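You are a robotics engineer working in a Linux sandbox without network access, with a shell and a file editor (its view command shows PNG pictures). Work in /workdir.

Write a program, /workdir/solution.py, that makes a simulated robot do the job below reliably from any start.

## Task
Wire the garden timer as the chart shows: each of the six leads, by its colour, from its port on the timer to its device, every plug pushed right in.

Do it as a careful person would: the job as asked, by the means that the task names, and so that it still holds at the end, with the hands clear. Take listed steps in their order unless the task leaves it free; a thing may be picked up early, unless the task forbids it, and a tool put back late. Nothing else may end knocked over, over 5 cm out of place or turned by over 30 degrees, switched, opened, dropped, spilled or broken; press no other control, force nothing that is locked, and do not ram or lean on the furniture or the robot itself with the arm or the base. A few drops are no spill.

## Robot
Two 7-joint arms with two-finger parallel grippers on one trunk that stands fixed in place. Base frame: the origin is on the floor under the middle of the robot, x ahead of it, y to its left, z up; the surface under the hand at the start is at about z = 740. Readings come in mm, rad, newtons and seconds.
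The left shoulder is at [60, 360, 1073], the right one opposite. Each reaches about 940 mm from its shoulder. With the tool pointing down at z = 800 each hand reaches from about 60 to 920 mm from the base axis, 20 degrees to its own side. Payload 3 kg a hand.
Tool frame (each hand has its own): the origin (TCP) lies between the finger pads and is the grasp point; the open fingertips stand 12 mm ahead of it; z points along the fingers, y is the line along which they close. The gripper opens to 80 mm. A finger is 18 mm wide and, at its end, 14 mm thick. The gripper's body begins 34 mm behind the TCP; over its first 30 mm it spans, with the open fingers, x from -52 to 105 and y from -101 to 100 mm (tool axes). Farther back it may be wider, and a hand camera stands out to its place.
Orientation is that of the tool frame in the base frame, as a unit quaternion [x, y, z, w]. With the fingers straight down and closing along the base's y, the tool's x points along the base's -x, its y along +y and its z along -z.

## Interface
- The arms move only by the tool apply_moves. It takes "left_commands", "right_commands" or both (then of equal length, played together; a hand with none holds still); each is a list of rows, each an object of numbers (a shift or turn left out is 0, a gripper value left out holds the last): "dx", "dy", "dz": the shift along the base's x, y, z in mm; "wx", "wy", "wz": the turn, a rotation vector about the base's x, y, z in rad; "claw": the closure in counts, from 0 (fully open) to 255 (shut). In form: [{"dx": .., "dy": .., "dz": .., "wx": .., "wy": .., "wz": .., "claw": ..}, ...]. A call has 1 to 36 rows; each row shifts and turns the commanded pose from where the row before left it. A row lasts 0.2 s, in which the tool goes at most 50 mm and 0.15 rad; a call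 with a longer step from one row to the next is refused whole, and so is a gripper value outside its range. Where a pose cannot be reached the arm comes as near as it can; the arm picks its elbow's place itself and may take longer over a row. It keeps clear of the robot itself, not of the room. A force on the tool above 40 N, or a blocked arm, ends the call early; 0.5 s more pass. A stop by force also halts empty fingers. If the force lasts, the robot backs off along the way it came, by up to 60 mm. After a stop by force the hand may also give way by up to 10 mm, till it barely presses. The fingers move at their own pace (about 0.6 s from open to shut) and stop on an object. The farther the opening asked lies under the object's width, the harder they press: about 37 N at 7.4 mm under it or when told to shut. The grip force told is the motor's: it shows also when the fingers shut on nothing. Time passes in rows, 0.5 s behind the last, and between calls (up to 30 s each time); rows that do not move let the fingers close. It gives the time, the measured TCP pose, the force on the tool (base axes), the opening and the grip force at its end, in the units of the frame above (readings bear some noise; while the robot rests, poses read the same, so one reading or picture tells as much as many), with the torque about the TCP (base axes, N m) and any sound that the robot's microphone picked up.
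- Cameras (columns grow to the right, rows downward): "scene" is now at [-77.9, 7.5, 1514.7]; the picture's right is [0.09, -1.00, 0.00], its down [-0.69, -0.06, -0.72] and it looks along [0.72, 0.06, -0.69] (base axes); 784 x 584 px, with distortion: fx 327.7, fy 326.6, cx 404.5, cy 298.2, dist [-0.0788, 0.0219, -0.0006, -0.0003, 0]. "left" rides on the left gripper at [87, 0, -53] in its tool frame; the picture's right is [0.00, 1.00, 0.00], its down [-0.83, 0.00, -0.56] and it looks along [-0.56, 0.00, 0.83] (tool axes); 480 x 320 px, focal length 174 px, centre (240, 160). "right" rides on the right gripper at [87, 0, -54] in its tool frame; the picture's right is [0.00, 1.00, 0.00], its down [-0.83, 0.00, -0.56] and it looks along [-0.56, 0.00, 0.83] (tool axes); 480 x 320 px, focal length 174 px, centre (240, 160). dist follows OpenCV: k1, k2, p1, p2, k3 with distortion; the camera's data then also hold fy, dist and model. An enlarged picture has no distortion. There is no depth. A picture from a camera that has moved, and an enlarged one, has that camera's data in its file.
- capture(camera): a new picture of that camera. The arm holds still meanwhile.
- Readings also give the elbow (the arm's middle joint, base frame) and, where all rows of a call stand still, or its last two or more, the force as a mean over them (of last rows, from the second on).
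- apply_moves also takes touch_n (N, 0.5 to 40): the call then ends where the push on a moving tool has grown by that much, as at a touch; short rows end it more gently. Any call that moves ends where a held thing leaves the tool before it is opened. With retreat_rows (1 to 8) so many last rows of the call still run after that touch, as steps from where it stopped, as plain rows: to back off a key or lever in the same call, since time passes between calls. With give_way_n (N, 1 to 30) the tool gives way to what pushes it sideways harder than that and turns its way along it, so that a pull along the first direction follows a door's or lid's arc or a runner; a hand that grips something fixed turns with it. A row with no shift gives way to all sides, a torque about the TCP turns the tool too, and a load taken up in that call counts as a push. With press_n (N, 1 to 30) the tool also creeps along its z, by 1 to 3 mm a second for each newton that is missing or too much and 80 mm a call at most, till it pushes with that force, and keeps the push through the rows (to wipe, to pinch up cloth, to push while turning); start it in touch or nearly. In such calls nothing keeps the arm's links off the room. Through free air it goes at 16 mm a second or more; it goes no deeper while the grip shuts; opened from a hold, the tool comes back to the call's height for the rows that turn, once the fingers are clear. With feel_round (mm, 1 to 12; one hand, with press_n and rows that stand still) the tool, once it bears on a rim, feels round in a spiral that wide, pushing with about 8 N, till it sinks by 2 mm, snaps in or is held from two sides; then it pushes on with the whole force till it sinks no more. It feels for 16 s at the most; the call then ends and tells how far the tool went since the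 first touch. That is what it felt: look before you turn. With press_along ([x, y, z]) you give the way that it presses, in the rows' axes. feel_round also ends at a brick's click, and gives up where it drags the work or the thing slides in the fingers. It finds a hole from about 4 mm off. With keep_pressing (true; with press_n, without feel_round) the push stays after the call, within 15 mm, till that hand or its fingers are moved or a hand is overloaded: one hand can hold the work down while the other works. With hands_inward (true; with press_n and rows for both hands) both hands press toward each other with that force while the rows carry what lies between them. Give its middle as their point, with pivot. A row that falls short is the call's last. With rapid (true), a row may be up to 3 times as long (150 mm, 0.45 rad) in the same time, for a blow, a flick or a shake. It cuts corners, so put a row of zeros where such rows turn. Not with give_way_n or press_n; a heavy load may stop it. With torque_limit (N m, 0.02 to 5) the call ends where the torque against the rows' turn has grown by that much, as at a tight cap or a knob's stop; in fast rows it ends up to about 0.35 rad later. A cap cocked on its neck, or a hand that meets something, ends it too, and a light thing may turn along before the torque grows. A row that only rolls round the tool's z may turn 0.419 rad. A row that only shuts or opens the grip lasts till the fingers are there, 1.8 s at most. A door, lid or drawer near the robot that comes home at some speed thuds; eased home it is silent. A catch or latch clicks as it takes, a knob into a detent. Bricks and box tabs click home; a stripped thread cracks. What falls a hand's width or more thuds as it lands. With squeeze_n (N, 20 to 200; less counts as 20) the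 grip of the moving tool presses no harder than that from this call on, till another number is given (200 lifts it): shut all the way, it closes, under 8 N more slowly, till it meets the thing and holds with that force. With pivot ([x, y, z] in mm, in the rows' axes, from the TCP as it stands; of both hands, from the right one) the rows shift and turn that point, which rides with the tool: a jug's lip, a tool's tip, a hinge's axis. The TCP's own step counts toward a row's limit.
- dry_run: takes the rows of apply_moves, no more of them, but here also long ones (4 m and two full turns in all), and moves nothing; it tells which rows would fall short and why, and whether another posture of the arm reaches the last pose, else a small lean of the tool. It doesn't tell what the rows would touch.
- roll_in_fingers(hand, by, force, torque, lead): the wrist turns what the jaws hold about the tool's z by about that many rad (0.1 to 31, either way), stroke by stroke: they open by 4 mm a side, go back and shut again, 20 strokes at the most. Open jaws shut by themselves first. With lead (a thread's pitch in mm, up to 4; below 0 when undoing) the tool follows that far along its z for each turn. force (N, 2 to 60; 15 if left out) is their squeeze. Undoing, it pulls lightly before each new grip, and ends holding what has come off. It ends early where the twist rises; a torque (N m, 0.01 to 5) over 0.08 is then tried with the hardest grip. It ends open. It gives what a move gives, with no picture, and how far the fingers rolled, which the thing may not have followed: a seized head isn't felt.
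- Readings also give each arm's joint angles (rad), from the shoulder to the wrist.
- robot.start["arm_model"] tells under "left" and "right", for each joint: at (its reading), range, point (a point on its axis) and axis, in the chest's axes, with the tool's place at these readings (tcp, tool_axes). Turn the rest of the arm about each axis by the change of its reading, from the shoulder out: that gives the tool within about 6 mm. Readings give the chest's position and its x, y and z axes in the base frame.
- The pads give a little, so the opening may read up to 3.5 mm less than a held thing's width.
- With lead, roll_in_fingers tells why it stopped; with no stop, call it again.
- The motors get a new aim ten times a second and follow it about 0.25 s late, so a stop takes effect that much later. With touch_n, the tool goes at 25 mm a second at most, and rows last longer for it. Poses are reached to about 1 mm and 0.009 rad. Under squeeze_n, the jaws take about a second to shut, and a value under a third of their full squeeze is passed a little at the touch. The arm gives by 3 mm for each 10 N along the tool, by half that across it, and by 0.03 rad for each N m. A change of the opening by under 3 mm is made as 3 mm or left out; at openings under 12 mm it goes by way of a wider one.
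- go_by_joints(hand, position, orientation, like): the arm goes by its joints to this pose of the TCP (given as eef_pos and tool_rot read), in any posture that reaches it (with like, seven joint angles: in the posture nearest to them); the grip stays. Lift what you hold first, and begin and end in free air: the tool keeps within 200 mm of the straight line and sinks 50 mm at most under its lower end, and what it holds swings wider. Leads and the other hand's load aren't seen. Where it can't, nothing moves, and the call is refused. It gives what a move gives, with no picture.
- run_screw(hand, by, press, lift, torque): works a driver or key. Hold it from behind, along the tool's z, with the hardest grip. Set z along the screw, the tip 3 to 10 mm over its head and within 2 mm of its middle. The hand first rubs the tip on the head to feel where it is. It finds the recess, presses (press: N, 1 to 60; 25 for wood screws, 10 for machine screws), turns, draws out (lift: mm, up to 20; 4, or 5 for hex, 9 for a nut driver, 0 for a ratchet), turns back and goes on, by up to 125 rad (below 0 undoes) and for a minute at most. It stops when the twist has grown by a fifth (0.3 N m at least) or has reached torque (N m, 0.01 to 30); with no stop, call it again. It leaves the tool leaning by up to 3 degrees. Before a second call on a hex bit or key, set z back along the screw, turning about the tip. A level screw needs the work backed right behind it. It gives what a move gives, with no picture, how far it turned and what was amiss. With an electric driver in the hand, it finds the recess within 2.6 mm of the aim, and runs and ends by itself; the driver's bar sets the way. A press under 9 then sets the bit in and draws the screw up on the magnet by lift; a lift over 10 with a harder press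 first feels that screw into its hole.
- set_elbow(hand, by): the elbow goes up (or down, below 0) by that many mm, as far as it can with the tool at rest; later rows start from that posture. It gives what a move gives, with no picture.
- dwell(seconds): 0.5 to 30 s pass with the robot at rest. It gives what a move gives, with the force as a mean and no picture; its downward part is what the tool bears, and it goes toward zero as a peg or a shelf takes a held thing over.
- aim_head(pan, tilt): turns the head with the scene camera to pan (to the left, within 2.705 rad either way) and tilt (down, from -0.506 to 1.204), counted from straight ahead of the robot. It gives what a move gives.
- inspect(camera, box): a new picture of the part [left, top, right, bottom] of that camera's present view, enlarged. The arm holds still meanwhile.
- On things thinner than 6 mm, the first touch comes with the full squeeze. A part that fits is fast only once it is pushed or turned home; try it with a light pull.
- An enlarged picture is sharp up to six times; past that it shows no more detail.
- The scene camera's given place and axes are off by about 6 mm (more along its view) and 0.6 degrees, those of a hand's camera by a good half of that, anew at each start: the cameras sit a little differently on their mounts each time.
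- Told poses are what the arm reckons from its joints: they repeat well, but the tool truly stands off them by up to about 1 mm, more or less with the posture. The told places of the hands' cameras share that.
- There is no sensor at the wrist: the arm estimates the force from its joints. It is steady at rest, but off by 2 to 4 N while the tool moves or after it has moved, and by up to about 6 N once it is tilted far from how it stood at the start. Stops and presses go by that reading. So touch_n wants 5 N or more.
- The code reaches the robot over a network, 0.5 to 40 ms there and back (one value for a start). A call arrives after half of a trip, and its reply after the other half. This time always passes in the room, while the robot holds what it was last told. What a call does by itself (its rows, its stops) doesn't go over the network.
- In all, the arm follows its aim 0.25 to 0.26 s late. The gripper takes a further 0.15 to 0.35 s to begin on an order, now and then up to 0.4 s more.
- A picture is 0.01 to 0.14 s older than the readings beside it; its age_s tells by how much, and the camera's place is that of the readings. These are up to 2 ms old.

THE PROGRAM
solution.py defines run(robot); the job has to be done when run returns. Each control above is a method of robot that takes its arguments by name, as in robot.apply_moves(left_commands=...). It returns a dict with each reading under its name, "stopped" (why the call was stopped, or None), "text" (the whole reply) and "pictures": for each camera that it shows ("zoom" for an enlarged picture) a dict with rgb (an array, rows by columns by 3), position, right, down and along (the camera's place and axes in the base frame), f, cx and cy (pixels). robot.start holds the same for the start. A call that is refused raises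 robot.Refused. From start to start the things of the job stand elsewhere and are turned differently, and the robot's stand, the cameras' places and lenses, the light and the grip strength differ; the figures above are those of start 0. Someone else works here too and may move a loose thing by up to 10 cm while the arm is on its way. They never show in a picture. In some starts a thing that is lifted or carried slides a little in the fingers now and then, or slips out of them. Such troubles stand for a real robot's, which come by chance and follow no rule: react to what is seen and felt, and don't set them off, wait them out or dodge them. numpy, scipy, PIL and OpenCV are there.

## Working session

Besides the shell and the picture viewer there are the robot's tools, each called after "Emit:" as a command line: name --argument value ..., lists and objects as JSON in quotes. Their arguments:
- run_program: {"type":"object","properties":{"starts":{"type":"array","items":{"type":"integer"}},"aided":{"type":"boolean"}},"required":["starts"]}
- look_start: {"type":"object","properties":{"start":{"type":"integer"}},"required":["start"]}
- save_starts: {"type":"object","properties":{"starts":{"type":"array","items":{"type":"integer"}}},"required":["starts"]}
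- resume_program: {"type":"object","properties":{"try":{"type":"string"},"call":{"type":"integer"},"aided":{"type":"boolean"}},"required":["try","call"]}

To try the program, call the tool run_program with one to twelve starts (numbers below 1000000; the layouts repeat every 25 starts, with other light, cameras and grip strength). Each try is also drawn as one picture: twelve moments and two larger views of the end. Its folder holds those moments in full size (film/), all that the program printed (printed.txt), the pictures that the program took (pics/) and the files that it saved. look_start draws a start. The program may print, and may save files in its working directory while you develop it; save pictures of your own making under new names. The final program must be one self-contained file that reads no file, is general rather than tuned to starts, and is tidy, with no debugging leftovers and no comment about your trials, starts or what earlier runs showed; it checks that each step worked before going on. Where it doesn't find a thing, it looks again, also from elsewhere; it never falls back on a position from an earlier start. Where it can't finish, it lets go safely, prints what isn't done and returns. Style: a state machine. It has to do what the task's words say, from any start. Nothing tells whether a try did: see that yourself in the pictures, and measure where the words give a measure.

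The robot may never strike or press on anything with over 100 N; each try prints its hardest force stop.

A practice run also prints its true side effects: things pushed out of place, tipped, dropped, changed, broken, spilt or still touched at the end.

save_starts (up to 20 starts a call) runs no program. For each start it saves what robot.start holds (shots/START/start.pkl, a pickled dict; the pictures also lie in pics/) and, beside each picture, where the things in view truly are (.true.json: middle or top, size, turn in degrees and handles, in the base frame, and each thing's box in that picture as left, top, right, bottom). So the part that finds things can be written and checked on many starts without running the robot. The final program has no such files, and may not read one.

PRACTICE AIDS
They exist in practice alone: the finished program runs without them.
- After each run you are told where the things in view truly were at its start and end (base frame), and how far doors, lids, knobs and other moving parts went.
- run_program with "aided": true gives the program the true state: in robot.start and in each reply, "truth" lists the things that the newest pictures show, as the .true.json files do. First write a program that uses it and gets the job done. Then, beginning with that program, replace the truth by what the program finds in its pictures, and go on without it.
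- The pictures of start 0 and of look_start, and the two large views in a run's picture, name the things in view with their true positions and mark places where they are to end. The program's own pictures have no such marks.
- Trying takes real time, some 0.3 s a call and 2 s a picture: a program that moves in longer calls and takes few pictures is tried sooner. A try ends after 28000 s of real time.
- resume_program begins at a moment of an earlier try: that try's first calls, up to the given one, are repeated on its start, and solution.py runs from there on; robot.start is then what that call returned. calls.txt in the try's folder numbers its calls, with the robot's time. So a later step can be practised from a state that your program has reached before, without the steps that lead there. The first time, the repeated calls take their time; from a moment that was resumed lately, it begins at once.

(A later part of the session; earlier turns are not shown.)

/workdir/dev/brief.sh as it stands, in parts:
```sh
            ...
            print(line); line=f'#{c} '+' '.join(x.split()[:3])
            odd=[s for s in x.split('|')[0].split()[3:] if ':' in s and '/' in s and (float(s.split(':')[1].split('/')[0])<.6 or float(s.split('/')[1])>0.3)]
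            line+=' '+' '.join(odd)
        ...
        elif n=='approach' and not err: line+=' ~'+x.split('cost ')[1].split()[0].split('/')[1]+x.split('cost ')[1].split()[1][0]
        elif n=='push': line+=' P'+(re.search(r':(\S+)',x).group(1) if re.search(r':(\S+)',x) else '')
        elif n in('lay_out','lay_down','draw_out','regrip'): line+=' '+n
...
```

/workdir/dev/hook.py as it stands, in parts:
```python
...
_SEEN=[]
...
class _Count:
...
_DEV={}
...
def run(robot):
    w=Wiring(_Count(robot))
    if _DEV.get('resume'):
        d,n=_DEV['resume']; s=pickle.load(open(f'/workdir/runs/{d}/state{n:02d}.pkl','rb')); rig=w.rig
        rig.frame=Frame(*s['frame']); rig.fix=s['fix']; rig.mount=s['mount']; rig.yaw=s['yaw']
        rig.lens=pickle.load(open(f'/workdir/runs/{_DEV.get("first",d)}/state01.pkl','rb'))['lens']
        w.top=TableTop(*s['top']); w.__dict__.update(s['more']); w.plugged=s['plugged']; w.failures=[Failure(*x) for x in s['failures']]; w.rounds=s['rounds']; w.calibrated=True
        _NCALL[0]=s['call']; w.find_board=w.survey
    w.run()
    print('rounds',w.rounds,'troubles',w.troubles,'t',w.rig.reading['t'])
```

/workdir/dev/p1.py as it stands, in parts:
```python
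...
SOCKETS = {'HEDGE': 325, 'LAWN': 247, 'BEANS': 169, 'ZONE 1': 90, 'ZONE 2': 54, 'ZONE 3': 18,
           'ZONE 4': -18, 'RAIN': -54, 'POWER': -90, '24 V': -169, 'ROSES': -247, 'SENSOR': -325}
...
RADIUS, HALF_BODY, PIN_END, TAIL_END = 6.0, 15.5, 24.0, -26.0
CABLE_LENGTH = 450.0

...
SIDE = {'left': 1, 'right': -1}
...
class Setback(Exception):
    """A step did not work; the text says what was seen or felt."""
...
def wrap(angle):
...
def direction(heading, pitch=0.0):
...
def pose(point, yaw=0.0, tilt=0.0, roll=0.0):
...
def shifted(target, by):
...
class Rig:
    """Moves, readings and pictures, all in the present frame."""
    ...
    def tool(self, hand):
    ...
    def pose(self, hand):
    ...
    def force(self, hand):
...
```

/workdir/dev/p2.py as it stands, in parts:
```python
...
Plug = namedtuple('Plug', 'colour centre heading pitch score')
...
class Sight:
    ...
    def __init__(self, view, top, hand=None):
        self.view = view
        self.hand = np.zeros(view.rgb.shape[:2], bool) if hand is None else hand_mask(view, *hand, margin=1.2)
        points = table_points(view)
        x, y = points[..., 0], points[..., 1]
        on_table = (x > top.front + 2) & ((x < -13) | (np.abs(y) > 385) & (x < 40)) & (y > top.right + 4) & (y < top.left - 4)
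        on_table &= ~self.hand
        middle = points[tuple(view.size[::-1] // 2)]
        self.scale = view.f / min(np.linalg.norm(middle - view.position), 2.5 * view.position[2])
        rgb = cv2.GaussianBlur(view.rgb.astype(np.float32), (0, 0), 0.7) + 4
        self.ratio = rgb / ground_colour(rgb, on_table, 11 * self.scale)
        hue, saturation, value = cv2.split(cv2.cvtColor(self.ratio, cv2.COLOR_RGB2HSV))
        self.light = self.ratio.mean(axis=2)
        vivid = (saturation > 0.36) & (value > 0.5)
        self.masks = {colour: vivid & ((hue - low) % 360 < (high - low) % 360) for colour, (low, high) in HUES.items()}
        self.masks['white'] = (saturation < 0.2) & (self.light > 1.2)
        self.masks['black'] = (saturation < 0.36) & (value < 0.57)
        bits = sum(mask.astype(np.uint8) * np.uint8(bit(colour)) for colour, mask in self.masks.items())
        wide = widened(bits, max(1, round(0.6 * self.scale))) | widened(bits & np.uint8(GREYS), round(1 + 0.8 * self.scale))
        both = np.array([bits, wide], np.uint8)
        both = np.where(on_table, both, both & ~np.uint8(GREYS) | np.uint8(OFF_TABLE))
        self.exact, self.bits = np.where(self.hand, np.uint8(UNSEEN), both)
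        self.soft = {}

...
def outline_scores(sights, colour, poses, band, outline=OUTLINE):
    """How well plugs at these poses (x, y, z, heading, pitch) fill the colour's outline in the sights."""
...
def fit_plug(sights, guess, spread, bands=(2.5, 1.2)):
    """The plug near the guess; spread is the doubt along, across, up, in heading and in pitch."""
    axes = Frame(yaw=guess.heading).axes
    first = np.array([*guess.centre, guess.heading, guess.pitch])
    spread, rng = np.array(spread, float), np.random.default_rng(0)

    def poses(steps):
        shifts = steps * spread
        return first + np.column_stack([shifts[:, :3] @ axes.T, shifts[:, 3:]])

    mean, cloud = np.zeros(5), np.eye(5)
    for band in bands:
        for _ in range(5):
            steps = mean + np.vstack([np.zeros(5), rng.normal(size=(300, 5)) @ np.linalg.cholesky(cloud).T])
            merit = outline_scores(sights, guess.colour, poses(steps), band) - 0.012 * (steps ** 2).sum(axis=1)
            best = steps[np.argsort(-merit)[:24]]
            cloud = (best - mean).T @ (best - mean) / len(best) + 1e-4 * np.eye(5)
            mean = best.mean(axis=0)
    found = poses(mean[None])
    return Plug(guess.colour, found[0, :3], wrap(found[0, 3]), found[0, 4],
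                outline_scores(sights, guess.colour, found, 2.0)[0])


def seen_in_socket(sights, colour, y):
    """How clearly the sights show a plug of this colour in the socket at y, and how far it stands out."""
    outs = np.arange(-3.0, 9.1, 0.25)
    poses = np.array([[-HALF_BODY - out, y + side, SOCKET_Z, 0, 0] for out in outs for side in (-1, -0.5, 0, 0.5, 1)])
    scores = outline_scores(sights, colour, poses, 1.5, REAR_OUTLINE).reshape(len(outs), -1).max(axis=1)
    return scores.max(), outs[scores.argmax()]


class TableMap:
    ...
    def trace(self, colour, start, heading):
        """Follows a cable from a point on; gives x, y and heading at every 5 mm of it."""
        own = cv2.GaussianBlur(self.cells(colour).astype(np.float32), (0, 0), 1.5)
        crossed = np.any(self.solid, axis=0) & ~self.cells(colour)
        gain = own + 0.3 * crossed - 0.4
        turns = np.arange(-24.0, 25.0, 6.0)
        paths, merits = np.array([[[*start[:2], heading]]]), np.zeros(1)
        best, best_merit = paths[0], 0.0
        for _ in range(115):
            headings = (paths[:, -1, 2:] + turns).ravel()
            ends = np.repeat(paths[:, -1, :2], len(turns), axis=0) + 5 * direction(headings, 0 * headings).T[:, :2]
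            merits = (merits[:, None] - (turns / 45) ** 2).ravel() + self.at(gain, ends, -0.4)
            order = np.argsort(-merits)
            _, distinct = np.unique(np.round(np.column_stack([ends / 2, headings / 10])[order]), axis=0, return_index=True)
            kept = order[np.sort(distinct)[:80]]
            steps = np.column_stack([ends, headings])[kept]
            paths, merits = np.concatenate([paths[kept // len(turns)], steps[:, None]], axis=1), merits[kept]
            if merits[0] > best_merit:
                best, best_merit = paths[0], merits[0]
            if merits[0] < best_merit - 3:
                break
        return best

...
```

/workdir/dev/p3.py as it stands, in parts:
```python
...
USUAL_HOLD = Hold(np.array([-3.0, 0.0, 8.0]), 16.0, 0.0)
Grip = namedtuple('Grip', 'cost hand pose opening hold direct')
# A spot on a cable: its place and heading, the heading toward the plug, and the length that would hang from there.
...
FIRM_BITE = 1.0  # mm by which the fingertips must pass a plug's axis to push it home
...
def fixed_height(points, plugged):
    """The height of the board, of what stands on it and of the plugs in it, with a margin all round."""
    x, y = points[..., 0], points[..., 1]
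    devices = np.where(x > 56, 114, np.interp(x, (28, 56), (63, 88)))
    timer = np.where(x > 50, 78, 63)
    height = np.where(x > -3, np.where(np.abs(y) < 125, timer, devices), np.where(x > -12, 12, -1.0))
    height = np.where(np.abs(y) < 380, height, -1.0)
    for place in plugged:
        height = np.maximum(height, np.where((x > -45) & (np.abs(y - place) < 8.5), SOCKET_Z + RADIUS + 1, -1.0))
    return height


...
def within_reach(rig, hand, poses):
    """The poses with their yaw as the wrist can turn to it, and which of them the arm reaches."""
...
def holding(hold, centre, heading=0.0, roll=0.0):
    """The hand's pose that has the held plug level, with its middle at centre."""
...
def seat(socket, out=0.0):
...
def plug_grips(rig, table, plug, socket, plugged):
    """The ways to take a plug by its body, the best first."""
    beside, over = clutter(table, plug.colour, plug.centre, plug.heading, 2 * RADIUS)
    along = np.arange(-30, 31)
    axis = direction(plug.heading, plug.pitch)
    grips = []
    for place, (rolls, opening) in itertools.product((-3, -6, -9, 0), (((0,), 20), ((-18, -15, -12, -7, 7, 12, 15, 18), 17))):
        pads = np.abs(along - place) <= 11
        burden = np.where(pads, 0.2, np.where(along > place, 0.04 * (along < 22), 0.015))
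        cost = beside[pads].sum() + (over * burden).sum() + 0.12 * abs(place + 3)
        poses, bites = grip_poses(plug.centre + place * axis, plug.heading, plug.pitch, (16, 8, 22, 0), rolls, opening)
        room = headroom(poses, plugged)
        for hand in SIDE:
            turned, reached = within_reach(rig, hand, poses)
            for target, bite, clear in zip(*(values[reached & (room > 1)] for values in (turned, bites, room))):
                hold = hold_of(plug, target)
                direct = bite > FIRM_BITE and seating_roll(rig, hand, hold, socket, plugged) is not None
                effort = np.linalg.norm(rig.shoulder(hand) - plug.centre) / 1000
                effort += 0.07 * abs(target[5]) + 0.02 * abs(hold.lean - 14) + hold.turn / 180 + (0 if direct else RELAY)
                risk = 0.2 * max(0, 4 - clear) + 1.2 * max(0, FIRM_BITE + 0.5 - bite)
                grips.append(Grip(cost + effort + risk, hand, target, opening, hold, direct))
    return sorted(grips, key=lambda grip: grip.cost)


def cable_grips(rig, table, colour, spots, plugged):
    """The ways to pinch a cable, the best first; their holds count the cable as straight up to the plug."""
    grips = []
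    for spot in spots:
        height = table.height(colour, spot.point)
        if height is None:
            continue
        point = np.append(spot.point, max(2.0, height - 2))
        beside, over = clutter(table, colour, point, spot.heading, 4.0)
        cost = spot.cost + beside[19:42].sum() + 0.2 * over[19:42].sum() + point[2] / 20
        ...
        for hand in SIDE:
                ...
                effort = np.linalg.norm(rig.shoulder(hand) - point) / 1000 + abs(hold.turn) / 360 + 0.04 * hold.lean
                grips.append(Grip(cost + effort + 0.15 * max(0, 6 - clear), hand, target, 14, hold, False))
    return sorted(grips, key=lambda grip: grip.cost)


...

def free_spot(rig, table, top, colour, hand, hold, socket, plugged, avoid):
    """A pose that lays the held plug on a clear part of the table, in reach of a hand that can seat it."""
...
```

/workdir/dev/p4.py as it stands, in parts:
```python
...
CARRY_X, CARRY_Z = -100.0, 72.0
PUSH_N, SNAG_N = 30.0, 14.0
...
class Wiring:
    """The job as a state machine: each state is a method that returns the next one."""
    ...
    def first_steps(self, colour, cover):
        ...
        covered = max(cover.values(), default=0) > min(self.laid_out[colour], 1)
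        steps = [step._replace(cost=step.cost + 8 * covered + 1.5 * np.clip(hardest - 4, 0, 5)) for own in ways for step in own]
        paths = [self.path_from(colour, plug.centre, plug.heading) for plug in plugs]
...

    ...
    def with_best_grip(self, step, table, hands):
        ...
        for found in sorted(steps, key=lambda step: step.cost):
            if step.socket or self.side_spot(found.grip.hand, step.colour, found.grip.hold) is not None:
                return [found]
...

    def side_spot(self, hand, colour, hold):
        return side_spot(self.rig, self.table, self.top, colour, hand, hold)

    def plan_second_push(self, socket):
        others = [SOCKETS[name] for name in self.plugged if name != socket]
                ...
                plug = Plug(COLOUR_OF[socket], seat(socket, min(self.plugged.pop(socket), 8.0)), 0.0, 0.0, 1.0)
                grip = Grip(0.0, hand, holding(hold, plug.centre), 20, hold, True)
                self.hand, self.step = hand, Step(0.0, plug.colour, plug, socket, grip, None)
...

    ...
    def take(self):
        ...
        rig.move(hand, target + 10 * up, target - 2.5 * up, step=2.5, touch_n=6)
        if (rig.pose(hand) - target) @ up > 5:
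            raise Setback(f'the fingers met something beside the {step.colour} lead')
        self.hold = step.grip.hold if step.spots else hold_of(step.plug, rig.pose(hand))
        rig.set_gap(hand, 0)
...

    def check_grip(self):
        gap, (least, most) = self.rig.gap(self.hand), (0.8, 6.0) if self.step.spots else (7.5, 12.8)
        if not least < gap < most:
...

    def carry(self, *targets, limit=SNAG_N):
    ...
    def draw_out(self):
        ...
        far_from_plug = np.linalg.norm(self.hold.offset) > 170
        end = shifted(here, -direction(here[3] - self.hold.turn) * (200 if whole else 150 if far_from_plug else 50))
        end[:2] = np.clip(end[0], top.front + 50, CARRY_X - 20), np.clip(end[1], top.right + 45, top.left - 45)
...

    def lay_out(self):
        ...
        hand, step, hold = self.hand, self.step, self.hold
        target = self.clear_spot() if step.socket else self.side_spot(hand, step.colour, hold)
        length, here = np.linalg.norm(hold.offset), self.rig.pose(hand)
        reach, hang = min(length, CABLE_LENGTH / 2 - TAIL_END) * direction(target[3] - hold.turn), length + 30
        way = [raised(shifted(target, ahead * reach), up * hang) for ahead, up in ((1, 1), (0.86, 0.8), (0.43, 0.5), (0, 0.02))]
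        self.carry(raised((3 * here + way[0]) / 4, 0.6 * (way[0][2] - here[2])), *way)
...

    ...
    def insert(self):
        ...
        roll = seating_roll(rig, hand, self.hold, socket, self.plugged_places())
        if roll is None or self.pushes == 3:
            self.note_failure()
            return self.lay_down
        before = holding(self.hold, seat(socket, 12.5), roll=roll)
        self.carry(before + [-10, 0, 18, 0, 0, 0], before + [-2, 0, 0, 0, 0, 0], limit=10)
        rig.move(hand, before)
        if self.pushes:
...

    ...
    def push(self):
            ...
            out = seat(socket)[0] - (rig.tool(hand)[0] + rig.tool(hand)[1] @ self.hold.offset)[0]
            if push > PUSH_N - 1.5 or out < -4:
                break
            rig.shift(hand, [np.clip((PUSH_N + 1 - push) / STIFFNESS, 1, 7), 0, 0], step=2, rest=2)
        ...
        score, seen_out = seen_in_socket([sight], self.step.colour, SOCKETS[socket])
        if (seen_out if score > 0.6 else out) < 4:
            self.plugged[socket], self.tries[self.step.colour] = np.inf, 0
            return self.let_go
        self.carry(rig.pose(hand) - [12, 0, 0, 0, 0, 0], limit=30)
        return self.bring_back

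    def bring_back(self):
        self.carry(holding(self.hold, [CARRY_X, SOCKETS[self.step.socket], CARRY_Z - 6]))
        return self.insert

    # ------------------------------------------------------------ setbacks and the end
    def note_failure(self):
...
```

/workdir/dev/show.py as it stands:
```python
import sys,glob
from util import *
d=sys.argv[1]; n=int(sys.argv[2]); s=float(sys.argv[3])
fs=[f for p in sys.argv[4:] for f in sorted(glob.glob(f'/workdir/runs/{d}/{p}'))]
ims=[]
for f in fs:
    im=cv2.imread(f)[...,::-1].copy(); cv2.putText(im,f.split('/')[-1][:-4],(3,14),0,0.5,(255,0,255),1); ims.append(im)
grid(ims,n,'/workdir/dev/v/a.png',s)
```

```bash
cd /workdir/dev && python - <<'E'
def sub(f,*pairs):
    s=open(f).read()
    for a,b in pairs:
        assert a in s,(f,a)
        s=s.replace(a,b)
    open(f,'w').write(s)
open('ed.py','w').write('''def sub(f,*pairs):
    s=open(f).read()
    for a,b in pairs:
        assert a in s,(f,a)
        s=s.replace(a,b)
    open(f,'w').write(s)
def between(f,a,b,new):
    s=open(f).read(); i=s.index(a); j=s.index(b,i) if b else len(s)
    open(f,'w').write(s[:i]+new+s[j:])
''')
from ed import *
sub('p1.py',("CABLE_LENGTH = 450.0","CABLE_LENGTH = 460.0"))
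sub('p2.py',("for _ in range(115):","for _ in range(int(CABLE_LENGTH / 5) - 2):"),
("outs = np.arange(-3.0, 9.1, 0.25)","outs = np.arange(-5.0, 11.1, 0.25)"),
("    return scores.max(), outs[scores.argmax()]","    return scores.max(), np.average(outs, weights=np.maximum(scores - scores.max() + 0.08, 0))"),
("    return Plug(guess.colour, found[0, :3], wrap(found[0, 3]), found[0, 4],\n                outline_scores(sights, guess.colour, found, 2.0)[0])",
 "    score = outline_scores(sights, guess.colour, found, 2.0)[0]\n    return Plug(guess.colour, np.maximum(found[0, :3], (-np.inf, -np.inf, RADIUS)), wrap(found[0, 3]), found[0, 4], score)"),
("(np.abs(y) > 385) & (x < 40)","(np.abs(y) > 400) & (x < 40)"))
sub('p3.py',("'cost hand pose opening hold direct')","'cost hand pose opening hold direct bite')"),
("hand, target, opening, hold, direct))","hand, target, opening, hold, direct, bite))"),
("hand, target, 14, hold, False))","hand, target, 14, hold, False, 0.0))"),
("    height = np.where(np.abs(y) < 380, height, -1.0)","    height = np.minimum(height, np.where(np.abs(y) < 364, np.inf, np.where(np.abs(y) < 380, 16, -1.0)))"))
between('p3.py','def side_spot(','def free_spot(','''def side_spot(rig, top, hand, hold):
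    """The hand's last pose when it lays a whole lead at the table's end, the plugs toward the board; or None."""
    y = np.clip((top.left if hand == 'left' else -top.right) - 95, 420, 505) * SIDE[hand]
    poses, reached = within_reach(rig, hand, np.array([pose((top.front - 55, y, 20), hold.turn, hold.lean)]))
    return poses[0] if reached[0] else None


''')
sub('p4.py',("self.side_spot(found.grip.hand, step.colour, found.grip.hold)","side_spot(self.rig, self.top, found.grip.hand, found.grip.hold)"),
('''    def side_spot(self, hand, colour, hold):
        return side_spot(self.rig, self.table, self.top, colour, hand, hold)

''',''),
("self.side_spot(hand, step.colour, hold)","side_spot(self.rig, self.top, hand, hold)"),
("direction(target[3] - hold.turn), length + 30","direction(target[3] - hold.turn), 1.1 * length + 25"),
("((1, 1), (0.86, 0.8), (0.43, 0.5), (0, 0.02))","((1, 1), (0.9, 0.75), (0.45, 0.46), (0, 0.02))"),
("(200 if whole else 150 if far_from_plug else 50)","(130 if far_from_plug else 50)"),
("8 * covered + 1.5 * np.clip(hardest - 4, 0, 5)","10 * covered + 3 * np.clip(hardest - 4, 0, 3)"),
("20, hold, True)","20, hold, True, 4.0)"),
('''        if (rig.pose(hand) - target) @ up > 5:
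            raise Setback(f'the fingers met something beside the {step.colour} lead')
''','''        short = (rig.pose(hand) - target) @ up
        if short > 5:
            raise Setback(f'the fingers met something beside the {step.colour} lead')
        if step.grip.bite - short < FIRM_BITE - 0.5:
            self.step = step._replace(grip=step.grip._replace(direct=False))
'''),
("else (7.5, 12.8)","else (7.5, 11.6)"),
('''            if push > PUSH_N - 1.5 or out < -4:
                break''','''            if push > PUSH_N - 1.5 or out < -6:
                break'''),
('''        if (seen_out if score > 0.6 else out) < 4:
''','''        felt_home = push > PUSH_N - 4 and -6 < out < 4
        if seen_out < (6 if felt_home else 2.5) if score > 0.7 else felt_home:
'''),
('''        self.carry(rig.pose(hand) - [12, 0, 0, 0, 0, 0], limit=30)
        return self.bring_back

    def bring_back(self):
        self.carry(holding(self.hold, [CARRY_X, SOCKETS[self.step.socket], CARRY_Z - 6]))
        return self.insert
''','''        self.carry(shifted(rig.pose(hand), (min(out, 0) - 12, 0, 0)), limit=PUSH_N + 5)
        if out > 0 and self.pushes < 3:
            return self.insert
        print(f"The {self.step.colour} plug doesn't go into {socket}; it is taken anew.")
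        self.note_failure()
        self.carry(holding(self.hold, [CARRY_X, SOCKETS[socket], CARRY_Z - 6]))
        return self.lay_down
'''),
('''        if roll is None or self.pushes == 3:
            self.note_failure()
            return self.lay_down
        before = holding(self.hold, seat(socket, 12.5), roll=roll)
        self.carry(before + [-10, 0, 18, 0, 0, 0], before + [-2, 0, 0, 0, 0, 0], limit=10)
''','''        if roll is None:
            return self.lay_down
        before = holding(self.hold, seat(socket, 12.5), roll=roll)
        if not self.pushes:
            self.carry(shifted(before, (-10, 0, 18)), shifted(before, (-2, 0, 0)), limit=10)
'''))
sub('hook.py',("_DEV={}\n","""_DEV={}
_shift=Rig.shift
def _sh(self,hand,by,*a,**k):
    w=_DEV['w']
    if w.hold is not None and w.step.socket: _SEEN.append(f"({seat(w.step.socket)[0]-(self.tool(hand)[0]+self.tool(hand)[1]@w.hold.offset)[0]:.1f},{-self.force(hand)[0]:.0f})")
    return _shift(self,hand,by,*a,**k)
Rig.shift=_sh
"""),("    w=Wiring(_Count(robot))\n","    w=_DEV['w']=Wiring(_Count(robot))\n"))
sub('brief.sh',("line+=' P'+(","line+=' P'+''.join(re.findall(r'\\([-\\d.,]+\\)',x)[-1:])+("),("float(s.split('/')[1])>0.3","abs(float(s.split('/')[1])+.5)>1.5"))
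E
./mk.sh "stop=45"
```

```text
(no output)
```

Emit:
run_program --starts '[0,2,4]'

```text
start 0: the program ran to its end; ended at 1805 s after 1443 calls; force stops 14, the hardest at 53 N; side effects: none; picture: runs/015_start0/film.png
truly, at the start (base frame, mm): green lead middle [658.0, -194.0, 742.0]; green plug middle [641.0, -27.0, 746.0], turned 174.0 degrees; green plug middle [677.0, -91.0, 746.0], turned -162.0 degrees; yellow lead middle [657.0, 251.0, 742.0]; yellow plug middle [638.0, 84.0, 746.0], turned 172.0 degrees; yellow plug middle [673.0, 148.0, 746.0], turned 175.0 degrees; red lead middle [720.0, 340.0, 742.0]; red plug middle [706.0, 173.0, 746.0], turned 177.0 degrees; red plug middle [739.0, 238.0, 746.0], turned 5.0 degrees; blue lead middle [593.0, -222.0, 742.0]; blue plug middle [569.0, -56.0, 746.0], turned 47.0 degrees; blue plug middle [606.0, -119.0, 746.0], turned 129.0 degrees; white lead middle [558.0, 270.0, 742.0]; white plug middle [596.0, 107.0, 746.0], turned -167.0 degrees; white plug middle [607.0, 179.0, 746.0], turned -165.0 degrees; black lead middle [697.0, -103.0, 746.0]
truly, at the end (base frame, mm): green lead middle [644.0, 220.0, 758.0]; green plug middle [738.0, 258.0, 746.0], turned -38.0 degrees; green plug middle [567.0, 206.0, 746.0], turned -120.0 degrees; yellow lead middle [703.0, 305.0, 755.0]; yellow plug middle [762.0, 154.0, 787.0], turned -108.0 degrees; yellow plug middle [761.0, 425.0, 787.0], turned 82.0 degrees; red lead middle [519.0, 583.0, 717.0]; red plug middle [607.0, 603.0, 746.0], turned 82.0 degrees; red plug middle [655.0, 600.0, 746.0], turned -77.0 degrees; blue lead middle [639.0, 156.0, 758.0]; blue plug middle [762.0, 269.0, 787.0], turned -89.0 degrees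; blue plug middle [761.0, 82.0, 786.0], turned 47.0 degrees; white lead middle [659.0, -97.0, 771.0]; white plug middle [762.0, 46.0, 787.0], turned 107.0 degrees; white plug middle [762.0, -225.0, 787.0], turned -91.0 degrees; black lead middle [654.0, 20.0, 764.0]
as stopped on its way: stopped in row 6 (left hand): the force on the tool passed its limit at 50 N (the readings are from after the stop); the commanded pose is now the measured one
survey: an arm was stopped on its way: stopped in row 4 (left hand): the force on the tool passed its limit at 52 N (the readings are from after the stop); the commanded pose is now the measured one
survey: an arm was stopped on its way: stopped in row 4 (left hand): the force on the tool passed its limit at 53 N (the readings are from after the stop); the commanded pose is now the measured one
survey: an arm was stopped on its way: stopped in row 4 (left hand): the force on the tool passed its limit at 48 N (the readings are from after the stop); the commanded pose is now the measured one
survey: an arm was stopped on its way: stopped in row 3 (left hand): the force on the tool passed its limit at 53 N (the readings are from after the stop); the commanded pose is now the measured one
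survey: an arm was stopped on its way: stopped in row 3 (left hand): the force on the tool passed its limit at 49 N (the readings are from after the stop); the commanded pose is now the measured one
survey: an arm was stopped on its way: stopped in row 3 (left hand): the force on the tool passed its limit at 48 N (the readings are from after the stop); the commanded pose is now the measured one
survey: an arm was stopped on its way: stopped in row 3 (left hand): the force on the tool passed its limit at 49 N (the readings are from after the stop); the commanded pose is now the measured one
survey: an arm was stopped on its way: stopped in row 3 (left hand): the force on the tool passed its limit at 53 N (the readings are from after the stop); the commanded pose is now the measured one
survey: an arm was stopped on its way: stopped in row 3 (left hand): the force on the tool passed its limit at 48 N (the readings are from after the stop); the commanded pose is now the measured one
survey: an arm was stopped on its way: stopped in row 3 (left hand): the force on the tool passed its limit at 49 N (the readings are from after the stop); the commanded pose is now the measured one
survey: an arm was stopped on its way: stopped in row 3 (left hand): the force on the tool passed its limit at 49 N (the readings are from after the stop); the commanded pose is now the measured one
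No plug is seen in ZONE 1.
Not done: green to LAWN, green to ZONE 1, red to ZONE 3, red to ROSES
rounds 57 troubles 30 t 1803.5

start 2: the program ran to its end; ended at 1171 s after 829 calls; force stops 0; side effects: none; picture: runs/015_start2/film.png
truly, at the start (base frame, mm): green lead middle [615.0, -331.0, 743.0]; green plug middle [641.0, -163.0, 746.0], turned -8.0 degrees; green plug middle [655.0, -239.0, 746.0], turned -8.0 degrees; yellow lead middle [593.0, 140.0, 742.0]; yellow plug middle [586.0, -28.0, 746.0], turned 175.0 degrees; yellow plug middle [616.0, 38.0, 746.0], turned 178.0 degrees; red lead middle [707.0, 185.0, 742.0]; red plug middle [724.0, 17.0, 746.0], turned -170.0 degrees; red plug middle [743.0, 89.0, 746.0], turned 18.0 degrees; blue lead middle [571.0, -354.0, 743.0]; blue plug middle [555.0, -189.0, 746.0], turned 3.0 degrees; blue plug middle [574.0, -250.0, 746.0], turned 13.0 degrees; white lead middle [646.0, 196.0, 742.0]; white plug middle [665.0, 30.0, 746.0], turned 63.0 degrees; white plug middle [685.0, 100.0, 746.0], turned -176.0 degrees; black lead middle [733.0, -311.0, 742.0]
truly, at the end (base frame, mm): green lead middle [652.0, 56.0, 768.0]; green plug middle [762.0, 147.0, 787.0], turned -90.0 degrees; green plug middle [762.0, -10.0, 787.0], turned -91.0 degrees; yellow lead middle [648.0, 100.0, 761.0]; yellow plug middle [761.0, -46.0, 786.0], turned -155.0 degrees; yellow plug middle [762.0, 225.0, 787.0], turned 94.0 degrees; red lead middle [651.0, -211.0, 763.0]; red plug middle [762.0, -347.0, 787.0], turned -91.0 degrees; red plug middle [762.0, -82.0, 787.0], turned -128.0 degrees; blue lead middle [640.0, -47.0, 760.0]; blue plug middle [762.0, 69.0, 787.0], turned 90.0 degrees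; blue plug middle [762.0, -118.0, 787.0], turned 88.0 degrees; white lead middle [649.0, -276.0, 761.0]; white plug middle [762.0, -425.0, 787.0], turned 92.0 degrees; white plug middle [762.0, -154.0, 787.0], turned 97.0 degrees; black lead middle [642.0, -271.0, 758.0]
take: the fingers stand 0.0 mm apart on the blue lead
take: the fingers met something beside the green lead
take: the fingers met something beside the green lead
All twelve plugs are seen right in.
rounds 24 troubles 3 t 1170.8

start 4: the program ran to its end; ended at 1708 s after 1428 calls; force stops 0; side effects: none; picture: runs/015_start4/film.png
truly, at the start (base frame, mm): green lead middle [679.0, -238.0, 747.0]; green plug middle [631.0, -73.0, 746.0], turned -163.0 degrees; green plug middle [666.0, -147.0, 746.0], turned -175.0 degrees; yellow lead middle [602.0, 232.0, 742.0]; yellow plug middle [590.0, 64.0, 746.0], turned 174.0 degrees; yellow plug middle [622.0, 129.0, 746.0], turned 176.0 degrees; red lead middle [711.0, 159.0, 742.0]; red plug middle [687.0, -7.0, 746.0], turned 173.0 degrees; red plug middle [724.0, 56.0, 746.0], turned 1.0 degrees; blue lead middle [569.0, -258.0, 742.0]; blue plug middle [551.0, -91.0, 746.0], turned 10.0 degrees; blue plug middle [585.0, -155.0, 746.0], turned 152.0 degrees; white lead middle [644.0, 232.0, 742.0]; white plug middle [645.0, 64.0, 746.0], turned -168.0 degrees; white plug middle [657.0, 136.0, 746.0], turned -165.0 degrees; black lead middle [705.0, -255.0, 742.0]
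truly, at the end (base frame, mm): green lead middle [652.0, 126.0, 770.0]; green plug middle [758.0, 40.0, 787.0], turned 97.0 degrees; green plug middle [762.0, 197.0, 787.0], turned 90.0 degrees; yellow lead middle [657.0, 159.0, 758.0]; yellow plug middle [762.0, 4.0, 787.0], turned -91.0 degrees; yellow plug middle [761.0, 275.0, 786.0], turned -120.0 degrees; red lead middle [531.0, -38.0, 719.0]; red plug middle [594.0, -64.0, 749.0], turned -165.0 degrees; red plug middle [638.0, 17.0, 746.0], turned -55.0 degrees; blue lead middle [637.0, 11.0, 761.0]; blue plug middle [762.0, 119.0, 787.0], turned -86.0 degrees; blue plug middle [762.0, -68.0, 787.0], turned 33.0 degrees; white lead middle [650.0, -239.0, 767.0]; white plug middle [761.0, -104.0, 786.0], turned -92.0 degrees; white plug middle [761.0, -375.0, 786.0], turned -90.0 degrees; black lead middle [635.0, -206.0, 759.0]
s have no room at the green lead
draw_out: the green lead was held up: stopped in row 6 (right hand): the force on the tool changed by as much as was asked; the commanded pose now lies on the row's line, as far along as the tool got
draw_out: the green lead was held up: stopped in row 8 (right hand): the force on the tool changed by as much as was asked; the commanded pose now lies on the row's line, as far along as the tool got
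take: the fingers met something beside the green lead
The black plug doesn't go into POWER; it is taken anew.
The black plug doesn't go into 24 V; it is taken anew.
The white plug doesn't go into RAIN; it is taken anew.
take: the left hand doesn't reach the red lead
take: the fingers met something beside the red lead
take: the fingers met something beside the red lead
take: the fingers met something beside the red lead
approach: the fingers have no room at the red lead
take: the fingers met something beside the red lead
draw_out: the green lead was held up: stopped in row 6 (right hand): the force on the tool changed by as much as was asked; the commanded pose now lies on the row's line, as far along as the tool got
draw_out: the green lead was held up: stopped in row 5 (left hand): the force on the tool changed by as much as was asked; the commanded pose now lies on the row's line, as far along as the tool got
draw_out: the green lead was held up: stopped in row 7 (left hand): the force on the tool changed by as much as was asked; the commanded pose now lies on the row's line, as far along as the tool got
draw_out: the green lead was held up: stopped in row 7 (left hand): the force on the tool changed by as much as was asked; the commanded pose now lies on the row's line, as far along as the tool got
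draw_out: the red lead was held up: stopped in row 5 (right hand): the force on the tool changed by as much as was asked; the commanded pose now lies on the row's line, as far along as the tool got
draw_out: the red lead was held up: stopped in row 4 (right hand): the force on the tool changed by as much as was asked; the commanded pose now lies on the row's line, as far along as the tool got
take: the fingers stand 10.8 mm apart on the red lead
draw_out: the red lead was held up: stopped in row 7 (right hand): the force on the tool changed by as much as was asked; the commanded pose now lies on the row's line, as far along as the tool got
No plug is seen in ZONE 3.
Not done: red to ZONE 3, red to ROSES
rounds 45 troubles 20 t 1706.8
```

```bash
cd /workdir/dev; ./brief.sh 015_start0 | cut -c1-190 | head -48; python show.py 015_start0 3 0.5 'top0[1-9]*' 'top1*' 'top2[0-3]*'
```

```text
== 015_start0
 !calibrate:the table's ends aren't seen !calibrate:the table's ends aren't seen
#105 R1 in 0  yellow->ZONE 2 left 1.0/0.8 direct [-138,-10,14,-91,16,0] ~0.8d P(-3.2,30)0.99/-0.5
#139 R2 in 1 yel54:1.00/-2.1 yellow->HEDGE left 1.7/1.7 direct [-104,52,15,-91,8,7] ~2.0d P(-0.7,30)1.00/0.2
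#173 R3 in 2 yel325:1.00/-2.2 yel54:1.00/-2.1 blue->ZONE 4 right 1.4/0.7 direct [-170,-223,14,93,16,0] ~0.7d P(-1.2,30)0.99/-0.7
#208 R4 in 3 yel325:1.00/-2.1 yel54:1.00/-2.2 blue->BEANS left 0.8/0.8 direct [-227,-141,14,55,16,0] ~0.8d P(-2.2,31)0.98/-0.3
#243 R5 in 4 yel325:1.00/-2.4 blu169:1.00/-2.6 yel54:1.00/-2.4 blu-18:1.00/-2.3 black->None right 9.1/4.1 BEND [-82,-306,13,44,8,0] ~3.8B draw_out lay_out
#273 R6 in 4 yel325:1.00/-2.3 blu169:1.00/-2.4 yel54:1.00/-2.4 blu-18:1.00/-2.3 black->24 V right 2.1/0.8 direct [-47,-540,14,-8,16,0] ~0.8d P(-1.8,30)0.31/0.4
#310 R7 in 5 yel325:1.00/-2.2 blu169:1.00/-2.4 yel54:1.00/-2.1 blu-18:1.00/-2.2 bla-169:1.00/-2.3 black->POWER right 0.7/0.7 direct [-123,-476,14,-78,16,0] ~0.7d P(3.5,29)0.32/5.4
#351 R8 in 5 yel325:1.00/-2.3 blu169:1.00/-2.6 yel54:1.00/-2.4 blu-18:1.00/-2.5 bla-90:0.00/3.0 bla-169:1.00/-2.8 black->POWER right 6.3/6.3 RELAY [-47,-103,17,4,22,-7] ~7.6R lay_down
#380 R9 in 5 yel325:1.00/-2.6 blu169:1.00/-2.6 yel54:1.00/-2.5 bla-169:1.00/-2.7 black->POWER left 0.9/0.9 direct [-104,-71,14,31,16,0] ~0.8d P(-3.0,29)0.54/0.5
#417 R10 in 6 yel325:1.00/-2.4 blu169:1.00/-2.6 yel54:1.00/-2.4 bla-90:1.00/-2.6 bla-169:1.00/-2.7 green->ZONE 1 right 5.1/4.0 RELAY [-99,-200,14,90,0,-7] ~3.9R lay_down
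#446 R11 in 6 yel325:1.00/-2.4 blu169:1.00/-2.5 yel54:1.00/-2.4 bla-90:1.00/-2.7 bla-169:1.00/-2.6 green->LAWN left 4.2/1.2 direct [-173,-173,14,47,16,0] ~1.6d lay_down
#475 R12 in 6 yel325:1.00/-2.1 blu169:1.00/-2.5 yel54:1.00/-2.2 bla-90:1.00/-2.6 bla-169:1.00/-2.6 green->None right 9.7/4.7 BEND [-250,-252,12,37,0,0] ~4.4B draw_out lay_out
#508 R13 in 6 yel325:1.00/-2.1 blu169:1.00/-2.2 yel54:1.00/-2.1 bla-90:1.00/-2.4 bla-169:1.00/-2.5 green->None right 13.4/4.4 BEND [-251,-473,12,-45,0,0] ~4.4B draw_out lay_out
#541 R14 in 6 yel325:1.00/-2.6 blu169:1.00/-2.5 yel54:1.00/-2.4 bla-90:1.00/-2.6 bla-169:1.00/-2.6 green->LAWN right 14.0/4.1 RELAY [-120,-502,14,3,16,0] ~3.2R lay_down
#571 R15 in 6 blu169:1.00/-2.3 yel54:1.00/-2.1 bla-90:1.00/-2.4 bla-169:1.00/-2.4 green->LAWN left 2.7/0.9 direct [-149,-288,14,14,16,0] ~0.9d P(-2.1,31)0.99/-0.3
#611 R16 in 7 yel325:1.00/-2.3 gre247:1.00/-2.7 blu169:1.00/-2.4 yel54:1.00/-2.4 bla-90:1.00/-2.6 bla-169:1.00/-2.6 green->ZONE 1 left 2.1/2.1 direct [-17,248,49,1,-5,-7] ~0.8d !lift:the gre
#639 R17 in 7 yel325:1.00/-2.2 gre247:1.00/-2.9 blu169:1.00/-2.3 yel54:1.00/-2.1 bla-90:1.00/-2.3 bla-169:1.00/-2.4 green->ZONE 1 left 10.5/4.5 CABLE [-188,229,12,14,0,0] ~5.2C draw_out !dra
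#667 R18 in 7 yel325:1.00/-2.4 gre247:0.52/-2.9 blu169:1.00/-2.6 yel54:1.00/-2.3 bla-90:1.00/-2.6 bla-169:1.00/-2.6 green->ZONE 1 left 10.6/4.6 CABLE [-134,233,33,-1,0,0] ~5.6C draw_out !dra
#695 R19 in 7 yel325:1.00/-2.3 gre247:0.55/-3.7 blu169:1.00/-2.5 yel54:1.00/-2.2 bla-90:1.00/-2.5 bla-169:1.00/-2.5 green->ZONE 1 left 10.9/4.9 CABLE [-220,221,12,5,0,0] ~5.5C draw_out
#723 R20 in 7 yel325:1.00/-2.2 blu169:1.00/-2.3 yel54:1.00/-2.2 bla-90:1.00/-2.4 bla-169:1.00/-2.3 green->ZONE 1 left 11.7/5.7 CABLE [-225,199,12,23,0,0] ~6.6C draw_out
#751 R21 in 7 blu169:1.00/-2.1 bla-90:1.00/-2.2 bla-169:1.00/-2.2 green->ZONE 1 left 9.4/3.4 CABLE [-134,214,12,22,0,0] ~4.9C draw_out !draw_out:the green lead was held up: stopped in row 8 
#779 R22 in 7 yel325:1.00/-2.2 gre247:0.47/-4.6 blu169:1.00/-2.3 yel54:1.00/-2.2 bla-90:1.00/-2.5 bla-169:1.00/-2.5 green->ZONE 1 left 9.8/3.8 CABLE [-157,206,12,24,0,0] ~5.0C draw_out !draw
#807 R23 in 7 gre247:0.44/-4.6 blu169:1.00/-2.1 bla-90:1.00/-2.2 bla-169:1.00/-2.2 green->ZONE 1 left 10.2/4.2 CABLE [-177,203,12,24,0,0] ~5.5C draw_out !draw_out:the green lead was held up:
#835 R24 in 7 gre247:0.49/-4.5 bla-90:1.00/-2.2 bla-169:1.00/-2.3 white->None left 6.8/1.8 BEND [-235,276,12,-168,0,0] ~1.8B draw_out lay_out
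#867 R25 in 7 yel325:1.00/-2.1 gre247:0.50/-4.3 blu169:1.00/-2.3 yel54:1.00/-2.1 bla-90:1.00/-2.4 bla-169:1.00/-2.6 white->RAIN left 3.5/0.8 direct [-71,454,14,31,16,0] ~0.8d P(-2.7,30)0.81/
#905 R26 in 8 yel325:1.00/-2.3 blu169:1.00/-2.5 yel54:1.00/-2.2 whi-54:1.00/-2.3 bla-90:1.00/-2.6 bla-169:1.00/-2.5 white->SENSOR left 3.3/3.3 RELAY [-144,339,14,75,22,0] ~3.3R lay_down
#936 R27 in 8 yel325:1.00/-2.2 blu169:1.00/-2.2 yel54:1.00/-2.1 whi-54:1.00/-2.1 bla-90:1.00/-2.4 bla-169:1.00/-2.4 white->SENSOR right 1.6/1.6 direct [-142,-124,14,-42,16,0] ~0.8d P(-1.9,30
#973 R28 in 9 yel325:1.00/-2.1 blu169:1.00/-2.3 yel54:1.00/-2.1 whi-54:1.00/-2.3 bla-90:1.00/-2.4 bla-169:1.00/-2.5 whi-325:1.00/-2.1 red->ZONE 3 left 28.7/9.3 RELAY [-41,138,18,-89,0,18] !a
#996 R29 in 9 yel325:1.00/-2.2 blu169:1.00/-2.3 yel54:1.00/-2.2 whi-54:1.00/-2.2 bla-90:1.00/-2.5 bla-169:1.00/-2.4 whi-325:1.00/-2.8 red->None left 14.7/9.7 BEND [-58,344,14,0,16,0] ~7.4B !
#1021 R30 in 9 blu169:1.00/-2.5 yel54:1.00/-2.2 whi-54:1.00/-2.7 bla-90:1.00/-2.4 bla-169:1.00/-2.5 whi-325:1.00/-2.9 red->None left 16.5/7.5 BEND [-59,343,14,0,16,0] ~8.5B !take:the left ha
#1046 R31 in 9 blu169:1.00/-2.2 whi-54:1.00/-2.3 bla-90:1.00/-2.2 bla-169:1.00/-2.2 whi-325:0.99/-2.4 red->None left 21.2/8.2 BEND [-58,343,14,0,16,0] ~10.0B !take:the left hand doesn't reac
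#1071 R32 in 9 blu169:1.00/-2.3 whi-54:1.00/-2.4 bla-90:1.00/-2.4 bla-169:1.00/-2.4 whi-325:0.99/-3.0 red->None left 25.3/8.3 BEND [-59,344,14,-11,16,0] ~9.9B draw_out lay_out
#1105 R33 in 9 blu169:1.00/-2.3 bla-90:1.00/-2.2 bla-169:1.00/-2.3 red->None left 12.2/3.2 BEND [-251,504,12,20,0,0] ~3.3B draw_out lay_out
#1138 R34 in 9 blu169:1.00/-2.2 whi-54:1.00/-2.1 bla-90:1.00/-2.4 bla-169:1.00/-2.4 whi-325:1.00/-3.1 red->ZONE 3 left 16.0/4.4 direct [-132,492,19,8,16,0] ~4.7d !take:the fingers met someth
#1164 R35 in 9 blu169:1.00/-2.3 whi-54:1.00/-2.3 bla-90:1.00/-2.1 bla-169:1.00/-2.2 whi-325:1.00/-2.1 red->None left 17.4/4.4 BEND [-250,514,12,-5,0,0] ~4.5B draw_out lay_out
#1198 R36 in 9 blu169:1.00/-2.2 whi-54:1.00/-2.1 bla-90:1.00/-2.2 bla-169:1.00/-2.3 whi-325:1.00/-2.9 green->ZONE 1 left 10.6/4.6 CABLE [-195,198,12,35,0,0] ~5.6C draw_out !draw_out:the gree
#1227 R37 in 9 gre247:0.49/-4.6 blu169:1.00/-2.3 whi-54:1.00/-2.2 bla-90:1.00/-2.3 bla-169:1.00/-2.3 whi-325:0.99/-2.5 green->ZONE 1 left 9.3/3.3 CABLE [-118,212,12,24,0,0] ~5.7C draw_out !d
#1256 R38 in 9 gre247:0.47/-4.6 blu169:1.00/-2.1 bla-169:1.00/-2.1 whi-325:1.00/-2.5 green->ZONE 1 left 10.3/4.3 CABLE [-178,184,12,30,0,0] ~5.3C draw_out !draw_out:the green lead was held u
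#1285 R39 in 8 gre247:-0.00/1.7 blu169:1.00/-2.1 whi-54:1.00/-2.1 bla-90:1.00/-2.1 bla-169:1.00/-2.3 whi-325:1.00/-2.4 green->ZONE 1 left 11.9/2.4 direct [-34,235,24,11,16,0] ~2.3d P(11.5,31
#1327 R40 in 9 blu169:1.00/-2.2 gre90:1.00/-2.3 whi-54:1.00/-2.4 bla-90:1.00/-2.1 bla-169:1.00/-2.2 whi-325:1.00/-2.7 green->LAWN left 14.7/6.2 CABLE [-248,119,12,-192,0,0] ~6.3C draw_out
#1356 R41 in 9 blu169:1.00/-2.1 gre90:1.00/-2.3 bla-90:1.00/-2.1 bla-169:1.00/-2.1 whi-325:1.00/-2.7 green->LAWN left 14.3/5.8 CABLE [-251,84,12,-192,0,0] ~5.8C draw_out
#1385 R42 in 9 blu169:1.00/-2.2 gre90:1.00/-2.4 bla-90:1.00/-2.1 bla-169:1.00/-2.2 whi-325:1.00/-2.8 green->LAWN left 14.2/5.7 CABLE [-247,40,12,-174,0,0] ~5.9C draw_out
#1414 !!! an arm  !survey:an arm was stopped on its way: stopped in row 15 (left hand)
#1415 !!! an arm  !survey:an arm was stopped on its way: stopped in row 7 (left hand):
#1416 !!! an arm  !survey:an arm was stopped on its way: stopped in row 6 (left hand):
#1417 !!! an arm  !survey:an arm was stopped on its way: stopped in row 4 (left hand):
```

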